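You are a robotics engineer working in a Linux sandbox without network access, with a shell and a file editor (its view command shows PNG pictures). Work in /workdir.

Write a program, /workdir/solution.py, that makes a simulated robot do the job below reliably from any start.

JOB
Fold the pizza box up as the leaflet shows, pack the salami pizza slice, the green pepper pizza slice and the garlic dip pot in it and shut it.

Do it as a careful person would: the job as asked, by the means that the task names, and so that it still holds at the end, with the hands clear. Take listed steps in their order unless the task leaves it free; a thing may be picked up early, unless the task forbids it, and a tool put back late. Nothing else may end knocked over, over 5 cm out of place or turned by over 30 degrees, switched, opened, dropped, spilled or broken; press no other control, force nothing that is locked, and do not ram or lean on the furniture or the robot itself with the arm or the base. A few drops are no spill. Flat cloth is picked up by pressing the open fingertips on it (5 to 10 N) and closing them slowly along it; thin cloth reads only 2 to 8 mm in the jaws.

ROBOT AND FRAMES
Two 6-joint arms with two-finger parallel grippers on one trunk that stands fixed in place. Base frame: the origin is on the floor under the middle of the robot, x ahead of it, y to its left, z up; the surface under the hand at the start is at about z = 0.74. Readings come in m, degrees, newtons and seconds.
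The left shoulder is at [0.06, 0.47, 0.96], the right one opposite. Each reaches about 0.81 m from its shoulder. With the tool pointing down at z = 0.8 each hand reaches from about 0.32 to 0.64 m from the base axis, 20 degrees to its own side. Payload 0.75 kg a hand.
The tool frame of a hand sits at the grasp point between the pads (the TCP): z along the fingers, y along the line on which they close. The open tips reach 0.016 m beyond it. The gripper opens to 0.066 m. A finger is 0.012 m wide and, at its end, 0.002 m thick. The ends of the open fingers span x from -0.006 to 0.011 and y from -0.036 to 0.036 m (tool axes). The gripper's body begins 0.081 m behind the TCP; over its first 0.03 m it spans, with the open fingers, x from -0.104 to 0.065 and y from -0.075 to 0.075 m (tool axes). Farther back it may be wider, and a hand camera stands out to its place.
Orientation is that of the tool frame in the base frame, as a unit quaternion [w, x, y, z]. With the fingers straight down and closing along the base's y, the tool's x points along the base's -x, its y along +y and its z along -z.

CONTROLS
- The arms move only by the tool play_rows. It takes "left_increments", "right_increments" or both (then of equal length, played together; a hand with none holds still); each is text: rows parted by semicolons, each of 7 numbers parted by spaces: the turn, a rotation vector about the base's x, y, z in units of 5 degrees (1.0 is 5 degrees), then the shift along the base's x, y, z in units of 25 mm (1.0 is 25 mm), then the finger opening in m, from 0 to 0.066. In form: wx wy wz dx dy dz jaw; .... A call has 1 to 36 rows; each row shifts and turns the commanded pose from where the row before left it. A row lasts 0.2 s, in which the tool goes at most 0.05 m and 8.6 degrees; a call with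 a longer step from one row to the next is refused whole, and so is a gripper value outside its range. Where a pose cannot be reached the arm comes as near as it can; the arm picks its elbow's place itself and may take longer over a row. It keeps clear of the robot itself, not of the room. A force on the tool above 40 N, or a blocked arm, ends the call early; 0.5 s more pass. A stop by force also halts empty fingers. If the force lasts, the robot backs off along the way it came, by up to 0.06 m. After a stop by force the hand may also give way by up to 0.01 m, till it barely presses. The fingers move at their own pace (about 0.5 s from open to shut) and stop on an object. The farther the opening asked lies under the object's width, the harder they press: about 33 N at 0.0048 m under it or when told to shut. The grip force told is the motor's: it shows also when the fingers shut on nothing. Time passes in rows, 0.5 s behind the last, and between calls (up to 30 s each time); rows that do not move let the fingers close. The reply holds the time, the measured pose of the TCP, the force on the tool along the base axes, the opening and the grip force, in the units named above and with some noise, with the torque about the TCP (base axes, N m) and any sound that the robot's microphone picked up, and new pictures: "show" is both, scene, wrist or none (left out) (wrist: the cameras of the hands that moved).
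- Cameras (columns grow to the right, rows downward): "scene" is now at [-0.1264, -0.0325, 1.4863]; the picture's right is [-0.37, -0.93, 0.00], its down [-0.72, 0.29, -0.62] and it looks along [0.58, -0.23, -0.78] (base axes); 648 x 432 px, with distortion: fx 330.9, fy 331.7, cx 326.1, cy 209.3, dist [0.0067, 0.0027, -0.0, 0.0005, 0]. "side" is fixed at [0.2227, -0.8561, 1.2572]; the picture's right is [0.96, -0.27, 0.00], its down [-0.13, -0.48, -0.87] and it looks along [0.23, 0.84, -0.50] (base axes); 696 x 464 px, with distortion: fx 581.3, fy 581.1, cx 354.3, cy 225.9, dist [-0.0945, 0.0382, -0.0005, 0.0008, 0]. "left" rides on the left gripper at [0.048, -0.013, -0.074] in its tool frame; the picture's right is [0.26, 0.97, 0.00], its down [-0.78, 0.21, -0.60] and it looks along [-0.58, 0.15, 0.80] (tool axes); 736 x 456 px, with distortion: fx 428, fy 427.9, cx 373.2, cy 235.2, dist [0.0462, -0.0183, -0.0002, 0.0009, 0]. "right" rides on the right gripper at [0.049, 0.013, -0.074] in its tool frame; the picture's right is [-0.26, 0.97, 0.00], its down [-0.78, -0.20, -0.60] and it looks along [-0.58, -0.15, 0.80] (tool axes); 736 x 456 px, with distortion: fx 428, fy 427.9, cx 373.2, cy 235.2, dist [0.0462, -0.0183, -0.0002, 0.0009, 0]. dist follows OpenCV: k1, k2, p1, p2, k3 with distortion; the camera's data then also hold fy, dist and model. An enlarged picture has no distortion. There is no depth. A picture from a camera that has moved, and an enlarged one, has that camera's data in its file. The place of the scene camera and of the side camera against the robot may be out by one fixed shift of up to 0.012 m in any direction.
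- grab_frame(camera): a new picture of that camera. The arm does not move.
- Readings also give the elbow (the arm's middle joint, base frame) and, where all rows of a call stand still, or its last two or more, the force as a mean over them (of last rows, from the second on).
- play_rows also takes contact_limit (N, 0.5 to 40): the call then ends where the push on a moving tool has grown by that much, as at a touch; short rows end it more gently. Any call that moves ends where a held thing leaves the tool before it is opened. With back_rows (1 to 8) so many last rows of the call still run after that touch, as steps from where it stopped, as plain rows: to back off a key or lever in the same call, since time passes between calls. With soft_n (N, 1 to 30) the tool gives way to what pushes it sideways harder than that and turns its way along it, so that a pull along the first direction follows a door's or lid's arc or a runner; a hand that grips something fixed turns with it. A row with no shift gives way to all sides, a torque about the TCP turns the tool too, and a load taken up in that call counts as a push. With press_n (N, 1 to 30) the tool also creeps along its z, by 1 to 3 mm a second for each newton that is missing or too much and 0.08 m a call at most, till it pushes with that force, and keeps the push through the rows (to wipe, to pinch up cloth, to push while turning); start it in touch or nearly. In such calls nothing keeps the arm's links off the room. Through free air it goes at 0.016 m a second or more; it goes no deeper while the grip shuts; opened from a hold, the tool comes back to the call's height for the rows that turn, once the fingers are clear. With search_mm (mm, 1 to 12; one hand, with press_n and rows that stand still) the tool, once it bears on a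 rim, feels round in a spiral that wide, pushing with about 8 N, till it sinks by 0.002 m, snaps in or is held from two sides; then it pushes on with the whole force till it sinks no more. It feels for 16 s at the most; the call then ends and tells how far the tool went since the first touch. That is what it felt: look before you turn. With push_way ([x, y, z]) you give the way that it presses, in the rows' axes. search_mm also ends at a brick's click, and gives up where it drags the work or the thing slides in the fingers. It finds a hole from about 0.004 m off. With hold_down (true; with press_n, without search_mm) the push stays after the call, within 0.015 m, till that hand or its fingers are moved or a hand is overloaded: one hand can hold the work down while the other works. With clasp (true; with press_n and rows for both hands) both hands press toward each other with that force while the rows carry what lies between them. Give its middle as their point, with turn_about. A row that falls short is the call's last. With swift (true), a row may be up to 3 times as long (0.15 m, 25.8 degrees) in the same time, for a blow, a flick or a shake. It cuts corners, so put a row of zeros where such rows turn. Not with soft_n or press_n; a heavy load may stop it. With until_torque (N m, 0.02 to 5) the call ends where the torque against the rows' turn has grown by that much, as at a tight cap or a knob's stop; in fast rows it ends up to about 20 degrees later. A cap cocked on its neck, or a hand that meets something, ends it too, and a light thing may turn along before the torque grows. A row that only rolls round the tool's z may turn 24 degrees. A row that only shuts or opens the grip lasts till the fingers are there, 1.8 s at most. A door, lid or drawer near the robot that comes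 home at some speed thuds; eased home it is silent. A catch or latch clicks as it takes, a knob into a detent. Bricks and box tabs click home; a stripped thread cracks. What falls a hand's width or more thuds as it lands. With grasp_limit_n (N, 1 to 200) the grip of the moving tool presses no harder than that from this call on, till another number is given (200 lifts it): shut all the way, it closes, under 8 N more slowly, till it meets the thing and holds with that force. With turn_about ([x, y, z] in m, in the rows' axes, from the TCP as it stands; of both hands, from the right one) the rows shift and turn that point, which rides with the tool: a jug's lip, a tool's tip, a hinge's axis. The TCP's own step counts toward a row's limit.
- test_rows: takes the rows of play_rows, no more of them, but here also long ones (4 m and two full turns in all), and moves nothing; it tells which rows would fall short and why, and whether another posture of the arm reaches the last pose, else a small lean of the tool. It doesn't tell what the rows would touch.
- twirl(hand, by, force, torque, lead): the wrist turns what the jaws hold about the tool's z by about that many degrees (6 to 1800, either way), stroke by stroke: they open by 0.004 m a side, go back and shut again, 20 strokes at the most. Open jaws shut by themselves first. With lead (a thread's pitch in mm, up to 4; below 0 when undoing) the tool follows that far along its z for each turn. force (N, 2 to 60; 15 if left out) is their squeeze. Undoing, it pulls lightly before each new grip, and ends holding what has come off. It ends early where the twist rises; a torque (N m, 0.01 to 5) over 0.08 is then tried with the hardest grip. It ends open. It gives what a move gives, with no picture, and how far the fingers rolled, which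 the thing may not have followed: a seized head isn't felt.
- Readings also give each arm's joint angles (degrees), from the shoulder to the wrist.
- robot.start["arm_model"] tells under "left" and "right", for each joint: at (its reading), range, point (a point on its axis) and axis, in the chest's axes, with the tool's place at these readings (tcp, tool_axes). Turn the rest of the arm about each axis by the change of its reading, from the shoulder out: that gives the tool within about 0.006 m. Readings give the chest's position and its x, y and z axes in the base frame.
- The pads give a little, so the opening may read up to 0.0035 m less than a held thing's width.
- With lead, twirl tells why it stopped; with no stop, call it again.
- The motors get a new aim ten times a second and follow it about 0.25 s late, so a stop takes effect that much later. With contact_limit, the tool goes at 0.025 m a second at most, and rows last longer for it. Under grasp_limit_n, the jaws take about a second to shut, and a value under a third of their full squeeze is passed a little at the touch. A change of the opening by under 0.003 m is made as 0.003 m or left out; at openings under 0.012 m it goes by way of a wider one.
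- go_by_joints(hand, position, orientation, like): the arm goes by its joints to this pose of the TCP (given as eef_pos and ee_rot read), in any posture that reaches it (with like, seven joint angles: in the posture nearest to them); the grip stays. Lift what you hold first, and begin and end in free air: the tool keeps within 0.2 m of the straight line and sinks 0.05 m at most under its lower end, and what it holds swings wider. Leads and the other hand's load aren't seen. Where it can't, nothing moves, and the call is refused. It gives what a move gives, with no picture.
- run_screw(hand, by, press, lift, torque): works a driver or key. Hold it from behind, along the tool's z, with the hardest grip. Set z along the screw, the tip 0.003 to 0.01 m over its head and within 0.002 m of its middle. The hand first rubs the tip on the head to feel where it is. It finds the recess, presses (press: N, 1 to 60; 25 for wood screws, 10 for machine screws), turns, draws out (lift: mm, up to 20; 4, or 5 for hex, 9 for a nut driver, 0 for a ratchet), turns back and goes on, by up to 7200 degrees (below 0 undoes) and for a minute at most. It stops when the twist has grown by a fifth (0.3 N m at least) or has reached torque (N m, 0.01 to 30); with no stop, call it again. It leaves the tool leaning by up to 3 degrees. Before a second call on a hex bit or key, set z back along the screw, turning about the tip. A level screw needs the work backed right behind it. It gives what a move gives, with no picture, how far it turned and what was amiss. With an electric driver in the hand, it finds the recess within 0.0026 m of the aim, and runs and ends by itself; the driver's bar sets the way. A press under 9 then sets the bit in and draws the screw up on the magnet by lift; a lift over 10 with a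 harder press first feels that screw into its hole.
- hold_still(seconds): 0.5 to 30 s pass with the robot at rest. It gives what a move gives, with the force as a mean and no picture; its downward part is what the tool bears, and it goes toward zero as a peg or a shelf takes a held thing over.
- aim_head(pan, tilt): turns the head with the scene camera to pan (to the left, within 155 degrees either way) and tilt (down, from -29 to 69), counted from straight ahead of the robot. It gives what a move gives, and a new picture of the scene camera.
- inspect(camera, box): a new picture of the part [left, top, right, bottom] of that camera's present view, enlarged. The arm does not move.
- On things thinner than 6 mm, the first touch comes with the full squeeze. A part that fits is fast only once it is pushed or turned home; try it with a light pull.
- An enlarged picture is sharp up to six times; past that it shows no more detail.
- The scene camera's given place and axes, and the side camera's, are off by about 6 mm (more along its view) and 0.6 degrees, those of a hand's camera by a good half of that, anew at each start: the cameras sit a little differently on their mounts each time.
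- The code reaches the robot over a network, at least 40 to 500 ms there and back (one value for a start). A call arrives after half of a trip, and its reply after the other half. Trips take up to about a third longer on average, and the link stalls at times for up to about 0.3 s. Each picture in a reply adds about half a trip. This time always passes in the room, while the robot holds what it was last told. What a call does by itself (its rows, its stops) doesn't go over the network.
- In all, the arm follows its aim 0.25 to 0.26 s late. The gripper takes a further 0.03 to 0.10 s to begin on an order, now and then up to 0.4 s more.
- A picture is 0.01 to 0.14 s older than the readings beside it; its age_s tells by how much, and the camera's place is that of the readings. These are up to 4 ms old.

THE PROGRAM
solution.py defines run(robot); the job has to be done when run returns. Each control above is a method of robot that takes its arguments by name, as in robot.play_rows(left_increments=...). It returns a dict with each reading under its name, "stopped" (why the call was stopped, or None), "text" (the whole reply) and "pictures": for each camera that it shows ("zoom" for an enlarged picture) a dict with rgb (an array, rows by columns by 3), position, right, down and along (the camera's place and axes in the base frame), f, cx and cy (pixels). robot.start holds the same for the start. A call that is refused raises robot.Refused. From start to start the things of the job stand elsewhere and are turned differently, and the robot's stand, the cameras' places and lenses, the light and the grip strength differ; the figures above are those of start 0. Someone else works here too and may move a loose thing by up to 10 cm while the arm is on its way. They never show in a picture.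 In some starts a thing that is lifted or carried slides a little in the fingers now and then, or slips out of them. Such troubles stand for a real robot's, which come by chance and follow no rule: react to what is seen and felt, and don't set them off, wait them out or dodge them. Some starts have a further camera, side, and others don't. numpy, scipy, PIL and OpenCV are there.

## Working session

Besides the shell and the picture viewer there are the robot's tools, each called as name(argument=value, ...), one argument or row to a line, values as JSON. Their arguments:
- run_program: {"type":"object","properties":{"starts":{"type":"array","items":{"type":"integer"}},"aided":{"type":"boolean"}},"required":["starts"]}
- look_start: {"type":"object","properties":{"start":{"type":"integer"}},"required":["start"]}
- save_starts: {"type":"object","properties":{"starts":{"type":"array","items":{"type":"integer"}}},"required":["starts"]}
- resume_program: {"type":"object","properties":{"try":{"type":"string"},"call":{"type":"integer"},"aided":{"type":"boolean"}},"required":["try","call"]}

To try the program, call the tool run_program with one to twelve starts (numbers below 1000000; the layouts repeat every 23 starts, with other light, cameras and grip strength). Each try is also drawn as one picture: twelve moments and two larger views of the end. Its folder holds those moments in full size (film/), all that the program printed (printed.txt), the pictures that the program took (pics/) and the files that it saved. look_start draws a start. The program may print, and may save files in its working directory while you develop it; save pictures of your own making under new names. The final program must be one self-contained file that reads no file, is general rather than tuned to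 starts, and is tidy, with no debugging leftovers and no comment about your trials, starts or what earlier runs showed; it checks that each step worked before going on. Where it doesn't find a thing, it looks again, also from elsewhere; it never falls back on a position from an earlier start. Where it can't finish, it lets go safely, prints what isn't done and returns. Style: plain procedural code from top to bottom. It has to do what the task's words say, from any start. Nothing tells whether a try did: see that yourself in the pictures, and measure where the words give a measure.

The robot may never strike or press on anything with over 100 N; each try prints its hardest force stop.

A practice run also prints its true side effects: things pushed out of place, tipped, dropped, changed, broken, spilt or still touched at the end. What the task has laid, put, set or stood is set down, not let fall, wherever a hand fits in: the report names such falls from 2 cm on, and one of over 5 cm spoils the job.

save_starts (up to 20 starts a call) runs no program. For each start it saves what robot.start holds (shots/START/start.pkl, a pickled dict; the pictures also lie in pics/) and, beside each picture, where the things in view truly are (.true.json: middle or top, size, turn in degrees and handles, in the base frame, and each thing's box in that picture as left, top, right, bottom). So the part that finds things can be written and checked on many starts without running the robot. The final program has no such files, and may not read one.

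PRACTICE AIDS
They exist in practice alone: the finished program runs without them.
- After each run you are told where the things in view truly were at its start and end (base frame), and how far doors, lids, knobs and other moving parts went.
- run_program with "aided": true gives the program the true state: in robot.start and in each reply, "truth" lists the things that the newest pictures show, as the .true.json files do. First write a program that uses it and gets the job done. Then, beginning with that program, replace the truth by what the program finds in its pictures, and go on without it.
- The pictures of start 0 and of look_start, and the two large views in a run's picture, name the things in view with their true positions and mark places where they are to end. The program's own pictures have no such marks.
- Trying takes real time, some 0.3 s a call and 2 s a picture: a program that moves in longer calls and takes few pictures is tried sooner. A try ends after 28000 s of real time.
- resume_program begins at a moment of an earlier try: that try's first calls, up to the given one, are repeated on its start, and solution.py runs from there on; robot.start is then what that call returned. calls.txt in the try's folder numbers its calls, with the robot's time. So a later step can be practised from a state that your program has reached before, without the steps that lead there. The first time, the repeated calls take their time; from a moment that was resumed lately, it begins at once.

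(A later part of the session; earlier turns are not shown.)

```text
truly, parts that move: pizza box lid flap turns from 90 (shut) to 0 (open) degrees: 0 at the start, 0 to 136.1 on the way, 85.7 at the end; pizza box right back ear turns from 90 (shut) to 0 (open) degrees: 0 at the start, -64.9 to 169.3 on the way, 89.5 at the end; pizza box right side turns from 90 (shut) to 0 (open) degrees: 0 at the start, 0 to 158.6 on the way, 89.9 at the end; pizza box right lid wing turns from 90 (shut) to 0 (open) degrees: 0 at the start, 0 to 170.1 on the way, 96.9 at the end; pizza box back wall turns from 90 (shut) to 0 (open) degrees: -0 at the start, -0.3 to 90.5 on the way, 87.8 at the end; pizza box lid turns from 90 (shut) to 0 (open) degrees: 0 at the start, 0 to 94.1 on the way, 94.1 at the end; pizza box left lid wing turns from 90 (shut) to 0 (open) degrees: 0 at the start, 0 to 170.6 on the way, 98.2 at the end; pizza box right front ear turns from 90 (shut) to 0 (open) degrees: -0 at the start, -70.7 to 159.7 on the way, 89.6 at the end
The box is folded, packed and shut.

start 83: the program ran to its end; ended at 1397 s after 551 calls; force stops 0; side effects: none; picture: runs/052_start83/film.png
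truly, at the start (base frame, m): pizza box middle [0.439, 0.129, 0.741], turned 154.0 degrees; salami pizza slice middle [0.602, -0.383, 0.762], turned 82.0 degrees; pizza box inside top [0.439, 0.127, 0.743], turned 154.0 degrees; green pepper pizza slice middle [0.517, -0.379, 0.762], turned 91.0 degrees; garlic dip pot middle [0.429, -0.375, 0.763], turned -93.0 degrees; pizza box back wall middle [0.387, 0.019, 0.741], turned to -0.0 degrees (shut 90.0, open 0.0); pizza box right back ear middle [0.283, 0.07, 0.741], turned to 0.0 degrees (shut 90.0, open 0.0); pizza box lid middle [0.337, -0.085, 0.741], turned to 0.0 degrees (shut 90.0, open 0.0); pizza box right lid wing middle [0.24, -0.042, 0.741], turned to 0.0 degrees (shut 90.0, open 0.0); pizza box left back ear middle [0.492, -0.03, 0.741], turned to 0.0 degrees (shut 90.0, open 0.0); pizza box right side middle [0.335, 0.179, 0.741], turned to 0.0 degrees (shut 90.0, open 0.0); pizza box left lid wing middle [0.432, -0.134, 0.741], turned to 0.0 degrees (shut 90.0, open 0.0); pizza board middle [0.517, -0.379, 0.746], turned -93.0 degrees; pizza box left side middle [0.544, 0.079, 0.741], turned to 0.0 degrees (shut 90.0, open 0.0); pizza box lid flap middle [0.289, -0.186, 0.741], turned to 0.0 degrees (shut 90.0, open 0.0); pizza box front wall middle [0.492, 0.238, 0.741], turned to -0.0 degrees (shut 90.0, open 0.0)
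truly, at the end (base frame, m): pizza box middle [0.348, 0.1, 0.741], turned 175.0 degrees; salami pizza slice middle [0.39, 0.083, 0.753], turned 72.0 degrees; pizza box inside top [0.348, 0.098, 0.743], turned 175.0 degrees; green pepper pizza slice middle [0.3, 0.087, 0.753], turned 99.0 degrees; garlic dip pot middle [0.351, 0.14, 0.754], turned -98.0 degrees; pizza box wall top middle [0.356, 0.193, 0.791], turned to 90.3 degrees (shut 90.0, open 0.0); pizza box right front ear middle [0.294, 0.198, 0.766], turned to 89.6 degrees (shut 90.0, open 0.0); pizza board middle [0.517, -0.379, 0.746], turned -93.0 degrees; pizza box front wall middle [0.357, 0.196, 0.766], turned to 89.4 degrees (shut 90.0, open 0.0); pizza box inner wall middle [0.356, 0.189, 0.766], turned to 88.9 degrees (shut 90.0, open 0.0); pizza box lid flap middle [0.356, 0.185, 0.769], turned to 86.9 degrees (shut 90.0, open 0.0); pizza box left front ear middle [0.418, 0.187, 0.766], turned to 89.6 degrees (shut 90.0, open 0.0); pizza box right side middle [0.257, 0.108, 0.766], turned to 90.1 degrees (shut 90.0, open 0.0); pizza box right lid wing middle [0.262, 0.103, 0.771], turned to 92.6 degrees (shut 90.0, open 0.0); pizza box lid middle [0.347, 0.093, 0.79], turned to 92.8 degrees (shut 90.0, open 0.0); pizza box left lid wing middle [0.431, 0.088, 0.771], turned to 99.2 degrees (shut 90.0, open 0.0)
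truly, parts that move: pizza box back wall turns from 90 (shut) to 0 (open) degrees: -0 at the start, -0.2 to 90.5 on the way, 87.5 at the end; pizza box right back ear turns from 90 (shut) to 0 (open) degrees: 0 at the start, -64.8 to 167.8 on the way, 89.5 at the end; pizza box lid turns from 90 (shut) to 0 (open) degrees: 0 at the start, 0 to 92.9 on the way, 92.8 at the end; pizza box right lid wing turns from 90 (shut) to 0 (open) degrees: 0 at the start, 0 to 166.9 on the way, 92.6 at the end; pizza box left back ear turns from 90 (shut) to 0 (open) degrees: 0 at the start, -77.1 to 167.7 on the way, 89.4 at the end; pizza box right side turns from 90 (shut) to 0 (open) degrees: 0 at the start, 0 to 158.2 on the way, 90.1 at the end; pizza box left lid wing turns from 90 (shut) to 0 (open) degrees: 0 at the start, 0 to 168.7 on the way, 99.2 at the end; pizza box left side turns from 90 (shut) to 0 (open) degrees: 0 at the start, 0 to 160.5 on the way, 90.3 at the end
The box is folded, packed and shut.

start 84: the program ran to its end; ended at 1253 s after 567 calls; force stops 0; side effects: none; picture: runs/052_start84/film.png
truly, at the start (base frame, m): pizza box middle [0.431, 0.124, 0.741], turned 178.0 degrees; salami pizza slice middle [0.611, -0.359, 0.762], turned 92.0 degrees; pizza box inside top [0.431, 0.122, 0.743], turned 178.0 degrees; green pepper pizza slice middle [0.526, -0.368, 0.762], turned 101.0 degrees; garlic dip pot middle [0.439, -0.378, 0.763], turned -83.0 degrees; pizza box right side middle [0.315, 0.127, 0.741], turned to 0.0 degrees (shut 90.0, open 0.0); pizza box right back ear middle [0.311, 0.007, 0.741], turned to 0.0 degrees (shut 90.0, open 0.0); pizza box lid flap middle [0.421, -0.225, 0.741], turned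 to 0.0 degrees (shut 90.0, open 0.0); pizza board middle [0.526, -0.368, 0.746], turned -83.0 degrees; pizza box back wall middle [0.427, 0.003, 0.741], turned to -0.0 degrees (shut 90.0, open 0.0); pizza box right lid wing middle [0.318, -0.114, 0.741], turned to 0.0 degrees (shut 90.0, open 0.0); pizza box right front ear middle [0.319, 0.25, 0.741], turned to -0.0 degrees (shut 90.0, open 0.0); pizza box lid middle [0.424, -0.113, 0.741], turned to 0.0 degrees (shut 90.0, open 0.0); pizza box front wall middle [0.435, 0.245, 0.741], turned to -0.0 degrees (shut 90.0, open 0.0); pizza box left side middle [0.547, 0.12, 0.741], turned to 0.0 degrees (shut 90.0, open 0.0); pizza box left back ear middle [0.543, 0.0, 0.741], turned to 0.0 degrees (shut 90.0, open 0.0)
truly, at the end (base frame, m): pizza box middle [0.353, 0.101, 0.741], turned 176.0 degrees; salami pizza slice middle [0.398, 0.087, 0.753], turned 73.0 degrees; pizza box inside top [0.352, 0.1, 0.743], turned 176.0 degrees; green pepper pizza slice middle [0.31, 0.089, 0.753], turned 100.0 degrees; garlic dip pot middle [0.358, 0.144, 0.754], turned -88.0 degrees; pizza box wall top middle [0.359, 0.195, 0.791], turned to 90.4 degrees (shut 90.0, open 0.0); pizza box right front ear middle [0.297, 0.199, 0.766], turned to 89.6 degrees (shut 90.0, open 0.0); pizza box front wall middle [0.359, 0.198, 0.766], turned to 89.4 degrees (shut 90.0, open 0.0); pizza board middle [0.526, -0.368, 0.746], turned -83.0 degrees; pizza box inner wall middle [0.359, 0.191, 0.766], turned to 88.8 degrees (shut 90.0, open 0.0); pizza box lid flap middle [0.358, 0.186, 0.769], turned to 86.6 degrees (shut 90.0, open 0.0); pizza box left front ear middle [0.421, 0.19, 0.766], turned to 89.6 degrees (shut 90.0, open 0.0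); pizza box right side middle [0.261, 0.108, 0.766], turned to 90.0 degrees (shut 90.0, open 0.0); pizza box right lid wing middle [0.265, 0.103, 0.77], turned to 89.4 degrees (shut 90.0, open 0.0); pizza box lid middle [0.352, 0.094, 0.79], turned to 93.1 degrees (shut 90.0, open 0.0); pizza box left lid wing middle [0.438, 0.092, 0.77], turned to 91.9 degrees (shut 90.0, open 0.0)
truly, parts that move: pizza box right side turns from 90 (shut) to 0 (open) degrees: 0 at the start, 0 to 158.5 on the way, 90 at the end; pizza box right back ear turns from 90 (shut) to 0 (open) degrees: 0 at the start, -66.1 to 166.7 on the way, 89.4 at the end; pizza box lid flap turns from 90 (shut) to 0 (open) degrees: 0 at the start, 0 to 136.6 on the way, 86.6 at the end; pizza box back wall turns from 90 (shut) to 0 (open) degrees: -0 at the start, -0.2 to 90.5 on the way, 87.5 at the end; pizza box right lid wing turns from 90 (shut) to 0 (open) degrees: 0 at the start, 0 to 164.8 on the way, 89.4 at the end; pizza box right front ear turns from 90 (shut) to 0 (open) degrees: -0 at the start, -70.4 to 156.9 on the way, 89.6 at the end; pizza box lid turns from 90 (shut) to 0 (open) degrees: 0 at the start, 0 to 93.1 on the way, 93.1 at the end; pizza box front wall turns from 90 (shut) to 0 (open) degrees: -0 at the start, -0 to 90.6 on the way, 89.4 at the end
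The box is folded, packed and shut.

start 85: the program ran to its end; ended at 1191 s after 569 calls; force stops 0; side effects: none; picture: runs/052_start85/film.png
truly, at the start (base frame, m): pizza box middle [0.459, 0.105, 0.741], turned 172.0 degrees; salami pizza slice middle [0.511, -0.391, 0.762], turned 81.0 degrees; pizza box inside top [0.459, 0.103, 0.743], turned 172.0 degrees; green pepper pizza slice middle [0.426, -0.385, 0.762], turned 90.0 degrees; garlic dip pot middle [0.339, -0.378, 0.763], turned -94.0 degrees; pizza box right back ear middle [0.327, 0.002, 0.741], turned to 0.0 degrees (shut 90.0, open 0.0); pizza box right side middle [0.344, 0.121, 0.741], turned to 0.0 degrees (shut 90.0, open 0.0); pizza box back wall middle [0.441, -0.015, 0.741], turned to -0.0 degrees (shut 90.0, open 0.0); pizza board middle [0.426, -0.385, 0.746], turned -94.0 degrees; pizza box right lid wing middle [0.319, -0.118, 0.741], turned to 0.0 degrees (shut 90.0, open 0.0); pizza box right front ear middle [0.362, 0.243, 0.741], turned to -0.0 degrees (shut 90.0, open 0.0); pizza box lid middle [0.424, -0.13, 0.741], turned to 0.0 degrees (shut 90.0, open 0.0); pizza box front wall middle [0.476, 0.225, 0.741], turned to -0.0 degrees (shut 90.0, open 0.0); pizza box lid flap middle [0.408, -0.24, 0.741], turned to 0.0 degrees (shut 90.0, open 0.0); pizza box left back ear middle [0.556, -0.032, 0.741], turned to 0.0 degrees (shut 90.0, open 0.0); pizza box left side middle [0.574, 0.088, 0.741], turned to 0.0 degrees (shut 90.0, open 0.0)
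truly, at the end (base frame, m): pizza box middle [0.351, 0.109, 0.741], turned 175.0 degrees; salami pizza slice middle [0.392, 0.091, 0.753], turned 70.0 degrees; pizza box inside top [0.351, 0.108, 0.743], turned 175.0 degrees; green pepper pizza slice middle [0.307, 0.095, 0.753], turned 99.0 degrees; garlic dip pot middle [0.354, 0.152, 0.754], turned -100.0 degrees; pizza board middle [0.426, -0.385, 0.746], turned -95.0 degrees; pizza box wall top middle [0.36, 0.203, 0.791], turned to 89.6 degrees (shut 90.0, open 0.0); pizza box right front ear middle [0.298, 0.208, 0.766], turned to 89.6 degrees (shut 90.0, open 0.0); pizza box front wall middle [0.36, 0.206, 0.766], turned to 89.4 degrees (shut 90.0, open 0.0); pizza box inner wall middle [0.359, 0.199, 0.766], turned to 89.5 degrees (shut 90.0, open 0.0); pizza box lid flap middle [0.359, 0.194, 0.767], turned to 86.2 degrees (shut 90.0, open 0.0); pizza box left front ear middle [0.422, 0.197, 0.766], turned to 89.6 degrees (shut 90.0, open 0.0); pizza box right side middle [0.26, 0.118, 0.766], turned to 90.0 degrees (shut 90.0, open 0.0); pizza box right lid wing middle [0.264, 0.113, 0.769], turned to 89.3 degrees (shut 90.0, open 0.0); pizza box lid middle [0.35, 0.102, 0.789], turned to 93.5 degrees (shut 90.0, open 0.0); pizza box left lid wing middle [0.435, 0.097, 0.77], turned to 97.1 degrees (shut 90.0, open 0.0)
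truly, parts that move: pizza box right back ear turns from 90 (shut) to 0 (open) degrees: 0 at the start, -65.5 to 167.7 on the way, 89.4 at the end; pizza box right side turns from 90 (shut) to 0 (open) degrees: 0 at the start, 0 to 158.1 on the way, 90 at the end; pizza box back wall turns from 90 (shut) to 0 (open) degrees: -0 at the start, -0.3 to 90.5 on the way, 87.5 at the end; pizza box right lid wing turns from 90 (shut) to 0 (open) degrees: 0 at the start, 0 to 165.1 on the way, 89.3 at the end; pizza box right front ear turns from 90 (shut) to 0 (open) degrees: -0 at the start, -67.9 to 159.1 on the way, 89.6 at the end; pizza box lid turns from 90 (shut) to 0 (open) degrees: 0 at the start, -2.3 to 93.5 on the way, 93.5 at the end; pizza box front wall turns from 90 (shut) to 0 (open) degrees: -0 at the start, -0 to 90.6 on the way, 89.4 at the end; pizza box lid flap turns from 90 (shut) to 0 (open) degrees: 0 at the start, 0 to 134.6 on the way, 86.2 at the end
The box is folded, packed and shut.

start 86: the program ran to its end; ended at 1198 s after 564 calls; force stops 0; side effects: none; picture: runs/052_start86/film.png
truly, at the start (base frame, m): pizza box middle [0.473, 0.1, 0.741], turned -174.0 degrees; salami pizza slice middle [0.569, -0.378, 0.762], turned 97.0 degrees; pizza box inside top [0.473, 0.099, 0.743], turned -174.0 degrees; green pepper pizza slice middle [0.486, -0.396, 0.762], turned 106.0 degrees; garlic dip pot middle [0.4, -0.415, 0.763], turned -78.0 degrees; pizza board middle [0.486, -0.396, 0.746], turned -78.0 degrees; pizza box lid flap middle [0.51, -0.246, 0.741], turned to 0.0 degrees (shut 90.0, open 0.0); pizza box right back ear middle [0.371, -0.032, 0.741], turned to 0.0 degrees (shut 90.0, open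 0.0); pizza box right side middle [0.358, 0.088, 0.741], turned to 0.0 degrees (shut 90.0, open 0.0); pizza box right lid wing middle [0.393, -0.15, 0.741], turned to 0.0 degrees (shut 90.0, open 0.0); pizza box lid middle [0.498, -0.136, 0.741], turned to 0.0 degrees (shut 90.0, open 0.0); pizza box back wall middle [0.486, -0.02, 0.741], turned to -0.0 degrees (shut 90.0, open 0.0); pizza box right front ear middle [0.345, 0.21, 0.741], turned to -0.0 degrees (shut 90.0, open 0.0); pizza box front wall middle [0.46, 0.221, 0.741], turned to -0.0 degrees (shut 90.0, open 0.0); pizza box left lid wing middle [0.604, -0.128, 0.741], turned to 0.0 degrees (shut 90.0, open 0.0); pizza box wall top middle [0.457, 0.249, 0.741], turned to -0.0 degrees (shut 90.0, open 0.0)
truly, at the end (base frame, m): pizza box middle [0.356, 0.102, 0.741], turned 174.0 degrees; salami pizza slice middle [0.398, 0.085, 0.753], turned 71.0 degrees; pizza box inside top [0.356, 0.101, 0.743], turned 174.0 degrees; green pepper pizza slice middle [0.307, 0.092, 0.753], turned 100.0 degrees; garlic dip pot middle [0.36, 0.14, 0.754], turned -84.0 degrees; pizza board middle [0.486, -0.396, 0.746], turned -78.0 degrees; pizza box wall top middle [0.365, 0.195, 0.791], turned to 88.6 degrees (shut 90.0, open 0.0); pizza box right front ear middle [0.303, 0.201, 0.766], turned to 89.6 degrees (shut 90.0, open 0.0); pizza box front wall middle [0.366, 0.199, 0.766], turned to 89.4 degrees (shut 90.0, open 0.0); pizza box inner wall middle [0.365, 0.191, 0.767], turned to 90.5 degrees (shut 90.0, open 0.0); pizza box lid flap middle [0.364, 0.187, 0.766], turned to 86.0 degrees (shut 90.0, open 0.0); pizza box left front ear middle [0.427, 0.189, 0.766], turned to 89.6 degrees (shut 90.0, open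 0.0); pizza box right side middle [0.265, 0.111, 0.766], turned to 90.0 degrees (shut 90.0, open 0.0); pizza box right lid wing middle [0.271, 0.107, 0.769], turned to 96.1 degrees (shut 90.0, open 0.0); pizza box lid middle [0.355, 0.095, 0.788], turned to 93.7 degrees (shut 90.0, open 0.0); pizza box left lid wing middle [0.44, 0.089, 0.769], turned to 95.1 degrees (shut 90.0, open 0.0)
truly, parts that move: pizza box lid flap turns from 90 (shut) to 0 (open) degrees: 0 at the start, 0 to 135.4 on the way, 86 at the end; pizza box right back ear turns from 90 (shut) to 0 (open) degrees: 0 at the start, -64.9 to 168.6 on the way, 89.4 at the end; pizza box right side turns from 90 (shut) to 0 (open) degrees: 0 at the start, 0 to 158.2 on the way, 90 at the end; pizza box right lid wing turns from 90 (shut) to 0 (open) degrees: 0 at the start, 0 to 167.1 on the way, 96.1 at the end; pizza box lid turns from 90 (shut) to 0 (open) degrees: 0 at the start, -0.1 to 93.7 on the way, 93.7 at the end; pizza box back wall turns from 90 (shut) to 0 (open) degrees: -0 at the start, -0.1 to 90.5 on the way, 87.5 at the end; pizza box right front ear turns from 90 (shut) to 0 (open) degrees: -0 at the start, -69.5 to 160.2 on the way, 89.6 at the end; pizza box front wall turns from 90 (shut) to 0 (open) degrees: -0 at the start, -0 to 90.5 on the way, 89.4 at the end
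The box is folded, packed and shut.

start 87: the program ran to its end; ended at 1382 s after 597 calls; force stops 0; side effects: none; picture: runs/052_start87/film.png
truly, at the start (base frame, m): pizza box middle [0.397, 0.115, 0.741], turned 149.0 degrees; salami pizza slice middle [0.557, -0.401, 0.762], turned 92.0 degrees; pizza box inside top [0.396, 0.114, 0.743], turned 149.0 degrees; green pepper pizza slice middle [0.473, -0.412, 0.762], turned 101.0 degrees; garlic dip pot middle [0.385, -0.422, 0.763], turned -83.0 degrees; pizza box back wall middle [0.334, 0.011, 0.741], turned to -0.0 degrees (shut 90.0, open 0.0); pizza board middle [0.473, -0.411, 0.746], turned -83.0 degrees; pizza box left back ear middle [0.433, -0.049, 0.741], turned to 0.0 degrees (shut 90.0, open 0.0); pizza box right back ear middle [0.235, 0.072, 0.741], turned to 0.0 degrees (shut 90.0, open 0.0); pizza box lid middle [0.273, -0.088, 0.741], turned to 0.0 degrees (shut 90.0, open 0.0); pizza box left side middle [0.496, 0.054, 0.741], turned to 0.0 degrees (shut 90.0, open 0.0); pizza box left lid wing middle [0.362, -0.146, 0.741], turned to 0.0 degrees (shut 90.0, open 0.0); pizza box right side middle [0.298, 0.175, 0.741], turned to 0.0 degrees (shut 90.0, open 0.0); pizza box right lid wing middle [0.181, -0.035, 0.741], turned to 0.0 degrees (shut 90.0, open 0.0); pizza box front wall middle [0.46, 0.218, 0.741], turned to -0.0 degrees (shut 90.0, open 0.0); pizza box lid flap middle [0.215, -0.183, 0.741], turned to 0.0 degrees (shut 90.0, open 0.0)
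truly, at the end (base frame, m): pizza box middle [0.346, 0.106, 0.741], turned 175.0 degrees; salami pizza slice middle [0.388, 0.091, 0.753], turned 72.0 degrees; pizza box inside top [0.346, 0.105, 0.743], turned 175.0 degrees; green pepper pizza slice middle [0.3, 0.096, 0.753], turned 99.0 degrees; garlic dip pot middle [0.35, 0.148, 0.754], turned -88.0 degrees; pizza board middle [0.473, -0.411, 0.746], turned -83.0 degrees; pizza box wall top middle [0.354, 0.2, 0.791], turned to 88.6 degrees (shut 90.0, open 0.0); pizza box right front ear middle [0.292, 0.205, 0.766], turned to 89.6 degrees (shut 90.0, open 0.0); pizza box front wall middle [0.354, 0.203, 0.766], turned to 89.4 degrees (shut 90.0, open 0.0); pizza box inner wall middle [0.354, 0.196, 0.767], turned to 90.6 degrees (shut 90.0, open 0.0); pizza box lid flap middle [0.353, 0.191, 0.766], turned to 86.0 degrees (shut 90.0, open 0.0); pizza box left front ear middle [0.416, 0.194, 0.766], turned to 89.6 degrees (shut 90.0, open 0.0); pizza box right side middle [0.255, 0.114, 0.766], turned to 90.0 degrees (shut 90.0, open 0.0); pizza box right lid wing middle [0.259, 0.11, 0.769], turned to 91.1 degrees (shut 90.0, open 0.0); pizza box lid middle [0.346, 0.099, 0.788], turned to 93.7 degrees (shut 90.0, open 0.0); pizza box left lid wing middle [0.43, 0.095, 0.769], turned to 96.7 degrees (shut 90.0, open 0.0)
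truly, parts that move: pizza box back wall turns from 90 (shut) to 0 (open) degrees: -0 at the start, -0.3 to 90.5 on the way, 87.5 at the end; pizza box left back ear turns from 90 (shut) to 0 (open) degrees: 0 at the start, -54.6 to 168.1 on the way, 89.4 at the end; pizza box right back ear turns from 90 (shut) to 0 (open) degrees: 0 at the start, -66.8 to 167.9 on the way, 89.4 at the end; pizza box lid turns from 90 (shut) to 0 (open) degrees: 0 at the start, -0.1 to 93.7 on the way, 93.7 at the end; pizza box left side turns from 90 (shut) to 0 (open) degrees: 0 at the start, 0 to 154.8 on the way, 89.6 at the end; pizza box left lid wing turns from 90 (shut) to 0 (open) degrees: 0 at the start, 0 to 169 on the way, 96.7 at the end; pizza box right side turns from 90 (shut) to 0 (open) degrees: 0 at the start, 0 to 159 on the way, 90 at the end; pizza box right lid wing turns from 90 (shut) to 0 (open) degrees: 0 at the start, 0 to 165.3 on the way, 91.1 at the end
The box is folded, packed and shut.

start 88: the program ran to its end; ended at 1256 s after 567 calls; force stops 0; side effects: none; picture: runs/052_start88/film.png
truly, at the start (base frame, m): pizza box middle [0.449, 0.14, 0.741], turned 164.0 degrees; salami pizza slice middle [0.554, -0.407, 0.762], turned 70.0 degrees; pizza box inside top [0.449, 0.138, 0.743], turned 164.0 degrees; green pepper pizza slice middle [0.472, -0.385, 0.762], turned 79.0 degrees; garlic dip pot middle [0.387, -0.362, 0.763], turned -105.0 degrees; pizza box right back ear middle [0.305, 0.055, 0.741], turned to 0.0 degrees (shut 90.0, open 0.0); pizza box back wall middle [0.416, 0.023, 0.741], turned to -0.0 degrees (shut 90.0, open 0.0); pizza box right side middle [0.337, 0.171, 0.741], turned to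 0.0 degrees (shut 90.0, open 0.0); pizza box right lid wing middle [0.282, -0.063, 0.741], turned to 0.0 degrees (shut 90.0, open 0.0); pizza box lid middle [0.385, -0.089, 0.741], turned to 0.0 degrees (shut 90.0, open 0.0); pizza box lid flap middle [0.355, -0.196, 0.741], turned to 0.0 degrees (shut 90.0, open 0.0); pizza box left back ear middle [0.528, -0.008, 0.741], turned to 0.0 degrees (shut 90.0, open 0.0); pizza box left side middle [0.561, 0.108, 0.741], turned to 0.0 degrees (shut 90.0, open 0.0); pizza box right front ear middle [0.371, 0.289, 0.741], turned to -0.0 degrees (shut 90.0, open 0.0); pizza box left lid wing middle [0.486, -0.121, 0.741], turned to 0.0 degrees (shut 90.0, open 0.0); pizza box front wall middle [0.482, 0.256, 0.741], turned to -0.0 degrees (shut 90.0, open 0.0)
truly, at the end (base frame, m): pizza box middle [0.349, 0.1, 0.741], turned 173.0 degrees; salami pizza slice middle [0.391, 0.08, 0.753], turned 71.0 degrees; pizza box inside top [0.349, 0.098, 0.743], turned 173.0 degrees; green pepper pizza slice middle [0.302, 0.089, 0.753], turned 98.0 degrees; garlic dip pot middle [0.354, 0.14, 0.754], turned -112.0 degrees; pizza board middle [0.472, -0.385, 0.746], turned -105.0 degrees; pizza box wall top middle [0.36, 0.193, 0.791], turned to 88.4 degrees (shut 90.0, open 0.0); pizza box right front ear middle [0.298, 0.2, 0.766], turned to 89.6 degrees (shut 90.0, open 0.0); pizza box front wall middle [0.361, 0.196, 0.766], turned to 89.4 degrees (shut 90.0, open 0.0); pizza box inner wall middle [0.36, 0.189, 0.767], turned to 90.8 degrees (shut 90.0, open 0.0); pizza box lid flap middle [0.359, 0.184, 0.769], turned to 86.6 degrees (shut 90.0, open 0.0); pizza box left front ear middle [0.422, 0.185, 0.766], turned to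 89.6 degrees (shut 90.0, open 0.0); pizza box right side middle [0.259, 0.11, 0.766], turned to 90.0 degrees (shut 90.0, open 0.0); pizza box right lid wing middle [0.263, 0.106, 0.77], turned to 90.1 degrees (shut 90.0, open 0.0); pizza box lid middle [0.349, 0.093, 0.79], turned to 93.1 degrees (shut 90.0, open 0.0); pizza box left lid wing middle [0.433, 0.086, 0.77], turned to 96.9 degrees (shut 90.0, open 0.0)
truly, parts that move: pizza box right back ear turns from 90 (shut) to 0 (open) degrees: 0 at the start, -64.5 to 168.5 on the way, 89.4 at the end; pizza box back wall turns from 90 (shut) to 0 (open) degrees: -0 at the start, -0.4 to 90.5 on the way, 87.5 at the end; pizza box right side turns from 90 (shut) to 0 (open) degrees: 0 at the start, 0 to 158.1 on the way, 90 at the end; pizza box right lid wing turns from 90 (shut) to 0 (open) degrees: 0 at the start, 0 to 163.9 on the way, 90.1 at the end; pizza box lid turns from 90 (shut) to 0 (open) degrees: 0 at the start, -0.4 to 93.1 on the way, 93.1 at the end; pizza box lid flap turns from 90 (shut) to 0 (open) degrees: 0 at the start, 0 to 135.8 on the way, 86.6 at the end; pizza box left back ear turns from 90 (shut) to 0 (open) degrees: 0 at the start, -76 to 170.7 on the way, 89.5 at the end; pizza box left side turns from 90 (shut) to 0 (open) degrees: 0 at the start, 0 to 160.2 on the way, 90.4 at the end
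The box is folded, packed and shut.

start 89: the program ran to its end; ended at 27 s after 11 calls; force stops 1, the hardest at 40 N; side effects: none; picture: runs/052_start89/film.png
truly, at the start (base frame, m): pizza box middle [0.466, 0.095, 0.741], turned 153.0 degrees; salami pizza slice middle [0.489, -0.367, 0.762], turned 82.0 degrees; pizza box inside top [0.465, 0.094, 0.743], turned 153.0 degrees; green pepper pizza slice middle [0.404, -0.363, 0.762], turned 91.0 degrees; garlic dip pot middle [0.316, -0.359, 0.763], turned -93.0 degrees; pizza box right back ear middle [0.308, 0.039, 0.741], turned to 0.0 degrees (shut 90.0, open 0.0); pizza box right lid wing middle [0.263, -0.072, 0.741], turned to 0.0 degrees (shut 90.0, open 0.0); pizza box back wall middle [0.411, -0.013, 0.741], turned to -0.0 degrees (shut 90.0, open 0.0); pizza box lid middle [0.359, -0.117, 0.741], turned to 0.0 degrees (shut 90.0, open 0.0); pizza box right side middle [0.362, 0.147, 0.741], turned to 0.0 degrees (shut 90.0, open 0.0); pizza box lid flap middle [0.309, -0.216, 0.741], turned to 0.0 degrees (shut 90.0, open 0.0); pizza box left lid wing middle [0.453, -0.167, 0.741], turned to 0.0 degrees (shut 90.0, open 0.0); pizza board middle [0.404, -0.363, 0.746], turned -93.0 degrees; pizza box left back ear middle [0.515, -0.065, 0.741], turned to 0.0 degrees (shut 90.0, open 0.0); pizza box left side middle [0.57, 0.043, 0.741], turned to 0.0 degrees (shut 90.0, open 0.0); pizza box right front ear middle [0.417, 0.257, 0.741], turned to -0.0 degrees (shut 90.0, open 0.0)
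truly, at the end (base frame, m): pizza box middle [0.466, 0.095, 0.741], turned 153.0 degrees; salami pizza slice middle [0.489, -0.367, 0.762], turned 82.0 degrees; pizza box inside top [0.465, 0.094, 0.743], turned 153.0 degrees; green pepper pizza slice middle [0.404, -0.363, 0.762], turned 91.0 degrees; garlic dip pot middle [0.316, -0.359, 0.763], turned -93.0 degrees; pizza box front wall middle [0.52, 0.204, 0.741], turned to -0.0 degrees (shut 90.0, open 0.0); pizza box wall top middle [0.532, 0.229, 0.741], turned to -0.0 degrees (shut 90.0, open 0.0); pizza box inner wall middle [0.545, 0.253, 0.741], turned to 0.0 degrees (shut 90.0, open 0.0); pizza box left front ear middle [0.624, 0.153, 0.741], turned to -0.0 degrees (shut 90.0, open 0.0); pizza box left side middle [0.57, 0.043, 0.741], turned to 0.0 degrees (shut 90.0, open 0.0); pizza board middle [0.404, -0.363, 0.746], turned -93.0 degrees; pizza box right front ear middle [0.417, 0.257, 0.741], turned to -0.0 degrees (shut 90.0, open 0.0); pizza box right side middle [0.362, 0.147, 0.741], turned to 0.0 degrees (shut 90.0, open 0.0); pizza box lid flap middle [0.309, -0.216, 0.741], turned to 0.0 degrees (shut 90.0, open 0.0); pizza box back wall middle [0.411, -0.013, 0.741], turned to -0.0 degrees (shut 90.0, open 0.0); leaflet middle [0.796, 0.015, 0.873], turned -89.0 degrees
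truly, parts that move: pizza box right back ear turns from 90 (shut) to 0 (open) degrees: 0 at the start, 0 to 0 on the way, 0 at the end; pizza box right lid wing turns from 90 (shut) to 0 (open) degrees: 0 at the start, 0 to 0 on the way, 0 at the end; pizza box back wall turns from 90 (shut) to 0 (open) degrees: -0 at the start, -0 to -0 on the way, -0 at the end; pizza box lid turns from 90 (shut) to 0 (open) degrees: 0 at the start, 0 to 0 on the way, 0 at the end; pizza box right side turns from 90 (shut) to 0 (open) degrees: 0 at the start, 0 to 0 on the way, 0 at the end; pizza box lid flap turns from 90 (shut) to 0 (open) degrees: 0 at the start, 0 to 0 on the way, 0 at the end; pizza box left lid wing turns from 90 (shut) to 0 (open) degrees: 0 at the start, 0 to 0 on the way, 0 at the end; pizza box left back ear turns from 90 (shut) to 0 (open) degrees: 0 at the start, 0 to 0 on the way, 0 at the end
Stopped: stopped in row 20 (left hand): the force on the tool passed its limit at 40 N (the readings are from after the stop); the commanded pose is now the measured one. Not done: finding the blank; folding the side walls up; folding the ears in; folding the front wall up and locking the inner wall; folding the lid's wings and flap up; packing the slices and the dip; shutting the lid.
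The hands could not be moved clear.

start 90: the program ran to its end; ended at 1301 s after 567 calls; force stops 0; side effects: none; picture: runs/052_start90/film.png
truly, at the start (base frame, m): pizza box middle [0.425, 0.127, 0.741], turned 177.0 degrees; salami pizza slice middle [0.499, -0.365, 0.762], turned 93.0 degrees; pizza box inside top [0.425, 0.125, 0.743], turned 177.0 degrees; green pepper pizza slice middle [0.414, -0.376, 0.762], turned 102.0 degrees; garlic dip pot middle [0.327, -0.388, 0.763], turned -82.0 degrees; pizza board middle [0.414, -0.376, 0.746], turned -82.0 degrees; pizza box right back ear middle [0.303, 0.012, 0.741], turned to 0.0 degrees (shut 90.0, open 0.0); pizza box right side middle [0.309, 0.133, 0.741], turned to 0.0 degrees (shut 90.0, open 0.0); pizza box back wall middle [0.419, 0.006, 0.741], turned to -0.0 degrees (shut 90.0, open 0.0); pizza box right lid wing middle [0.307, -0.108, 0.741], turned to 0.0 degrees (shut 90.0, open 0.0); pizza box lid flap middle [0.408, -0.221, 0.741], turned to 0.0 degrees (shut 90.0, open 0.0); pizza box right front ear middle [0.315, 0.255, 0.741], turned to -0.0 degrees (shut 90.0, open 0.0); pizza box lid middle [0.413, -0.11, 0.741], turned to 0.0 degrees (shut 90.0, open 0.0); pizza box front wall middle [0.431, 0.248, 0.741], turned to -0.0 degrees (shut 90.0, open 0.0); pizza box left back ear middle [0.535, 0.001, 0.741], turned to 0.0 degrees (shut 90.0, open 0.0); pizza box wall top middle [0.432, 0.276, 0.741], turned to -0.0 degrees (shut 90.0, open 0.0)
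truly, at the end (base frame, m): pizza box middle [0.345, 0.096, 0.741], turned 175.0 degrees; salami pizza slice middle [0.389, 0.081, 0.753], turned 72.0 degrees; pizza box inside top [0.345, 0.094, 0.743], turned 175.0 degrees; green pepper pizza slice middle [0.3, 0.084, 0.753], turned 98.0 degrees; garlic dip pot middle [0.35, 0.133, 0.754], turned -87.0 degrees; pizza board middle [0.414, -0.376, 0.746], turned -82.0 degrees; pizza box wall top middle [0.354, 0.189, 0.791], turned to 88.6 degrees (shut 90.0, open 0.0); pizza box right front ear middle [0.292, 0.195, 0.766], turned to 89.6 degrees (shut 90.0, open 0.0); pizza box front wall middle [0.354, 0.192, 0.766], turned to 89.4 degrees (shut 90.0, open 0.0); pizza box inner wall middle [0.353, 0.185, 0.767], turned to 90.6 degrees (shut 90.0, open 0.0); pizza box lid flap middle [0.353, 0.181, 0.767], turned to 86.3 degrees (shut 90.0, open 0.0); pizza box left front ear middle [0.416, 0.183, 0.766], turned to 89.6 degrees (shut 90.0, open 0.0); pizza box right side middle [0.254, 0.104, 0.766], turned to 90.1 degrees (shut 90.0, open 0.0); pizza box right lid wing middle [0.26, 0.1, 0.77], turned to 95.7 degrees (shut 90.0, open 0.0); pizza box lid middle [0.345, 0.089, 0.789], turned to 93.5 degrees (shut 90.0, open 0.0); pizza box left lid wing middle [0.429, 0.084, 0.77], turned to 97.2 degrees (shut 90.0, open 0.0)
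truly, parts that move: pizza box right back ear turns from 90 (shut) to 0 (open) degrees: 0 at the start, -64 to 162.8 on the way, 89.4 at the end; pizza box right side turns from 90 (shut) to 0 (open) degrees: 0 at the start, 0 to 157.9 on the way, 90.1 at the end; pizza box back wall turns from 90 (shut) to 0 (open) degrees: -0 at the start, -0.3 to 90.5 on the way, 87.6 at the end; pizza box right lid wing turns from 90 (shut) to 0 (open) degrees: 0 at the start, 0 to 165.1 on the way, 95.7 at the end; pizza box lid flap turns from 90 (shut) to 0 (open) degrees: 0 at the start, 0 to 135.3 on the way, 86.3 at the end; pizza box right front ear turns from 90 (shut) to 0 (open) degrees: -0 at the start, -68.5 to 158.1 on the way, 89.6 at the end; pizza box lid turns from 90 (shut) to 0 (open) degrees: 0 at the start, 0 to 93.5 on the way, 93.5 at the end; pizza box front wall turns from 90 (shut) to 0 (open) degrees: -0 at the start, -0 to 90.7 on the way, 89.4 at the end
The box is folded, packed and shut.

start 91: the program ran to its end; ended at 1342 s after 566 calls; force stops 0; side effects: none; picture: runs/052_start91/film.png
truly, at the start (base frame, m): pizza box middle [0.424, 0.118, 0.741], turned 163.0 degrees; salami pizza slice middle [0.499, -0.408, 0.762], turned 88.0 degrees; pizza box inside top [0.423, 0.117, 0.743], turned 163.0 degrees; green pepper pizza slice middle [0.414, -0.412, 0.762], turned 97.0 degrees; garlic dip pot middle [0.326, -0.416, 0.763], turned -87.0 degrees; pizza box back wall middle [0.388, 0.003, 0.741], turned to -0.0 degrees (shut 90.0, open 0.0); pizza box right back ear middle [0.277, 0.038, 0.741], turned to 0.0 degrees (shut 90.0, open 0.0); pizza box right side middle [0.313, 0.153, 0.741], turned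 to 0.0 degrees (shut 90.0, open 0.0); pizza box lid middle [0.353, -0.108, 0.741], turned to 0.0 degrees (shut 90.0, open 0.0); pizza box right lid wing middle [0.251, -0.079, 0.741], turned to 0.0 degrees (shut 90.0, open 0.0); pizza board middle [0.414, -0.412, 0.746], turned -87.0 degrees; pizza box left back ear middle [0.499, -0.031, 0.741], turned to 0.0 degrees (shut 90.0, open 0.0); pizza box left side middle [0.535, 0.084, 0.741], turned to 0.0 degrees (shut 90.0, open 0.0); pizza box lid flap middle [0.32, -0.214, 0.741], turned to 0.0 degrees (shut 90.0, open 0.0); pizza box left lid wing middle [0.454, -0.143, 0.741], turned to 0.0 degrees (shut 90.0, open 0.0); pizza box front wall middle [0.46, 0.234, 0.741], turned to -0.0 degrees (shut 90.0, open 0.0)
truly, at the end (base frame, m): pizza box middle [0.354, 0.104, 0.741], turned 173.0 degrees; salami pizza slice middle [0.395, 0.086, 0.753], turned 70.0 degrees; pizza box inside top [0.354, 0.102, 0.743], turned 173.0 degrees; green pepper pizza slice middle [0.31, 0.097, 0.753], turned 96.0 degrees; garlic dip pot middle [0.359, 0.147, 0.754], turned -95.0 degrees; pizza board middle [0.414, -0.412, 0.746], turned -87.0 degrees; pizza box wall top middle [0.366, 0.196, 0.791], turned to 90.4 degrees (shut 90.0, open 0.0); pizza box right front ear middle [0.304, 0.204, 0.766], turned to 89.6 degrees (shut 90.0, open 0.0); pizza box front wall middle [0.366, 0.2, 0.766], turned to 89.4 degrees (shut 90.0, open 0.0); pizza box inner wall middle [0.365, 0.193, 0.766], turned to 88.8 degrees (shut 90.0, open 0.0); pizza box lid flap middle [0.365, 0.188, 0.767], turned to 86.1 degrees (shut 90.0, open 0.0); pizza box left front ear middle [0.427, 0.188, 0.766], turned to 89.6 degrees (shut 90.0, open 0.0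); pizza box right side middle [0.263, 0.115, 0.766], turned to 90.1 degrees (shut 90.0, open 0.0); pizza box right lid wing middle [0.268, 0.11, 0.769], turned to 93.5 degrees (shut 90.0, open 0.0); pizza box lid middle [0.353, 0.097, 0.789], turned to 93.6 degrees (shut 90.0, open 0.0); pizza box left lid wing middle [0.437, 0.089, 0.77], turned to 98.0 degrees (shut 90.0, open 0.0)
truly, parts that move: pizza box back wall turns from 90 (shut) to 0 (open) degrees: -0 at the start, -0.3 to 90.5 on the way, 87.5 at the end; pizza box right back ear turns from 90 (shut) to 0 (open) degrees: 0 at the start, -67.8 to 170.3 on the way, 89.5 at the end; pizza box right side turns from 90 (shut) to 0 (open) degrees: 0 at the start, 0 to 159.5 on the way, 90.1 at the end; pizza box lid turns from 90 (shut) to 0 (open) degrees: 0 at the start, -2.2 to 93.6 on the way, 93.6 at the end; pizza box right lid wing turns from 90 (shut) to 0 (open) degrees: 0 at the start, 0 to 168.1 on the way, 93.5 at the end; pizza box left back ear turns from 90 (shut) to 0 (open) degrees: 0 at the start, -76.8 to 170.4 on the way, 89.4 at the end; pizza box left side turns from 90 (shut) to 0 (open) degrees: 0 at the start, 0 to 160.4 on the way, 90.1 at the end; pizza box lid flap turns from 90 (shut) to 0 (open) degrees: 0 at the start, 0 to 135.8 on the way, 86.1 at the end
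The box is folded, packed and shut.
```

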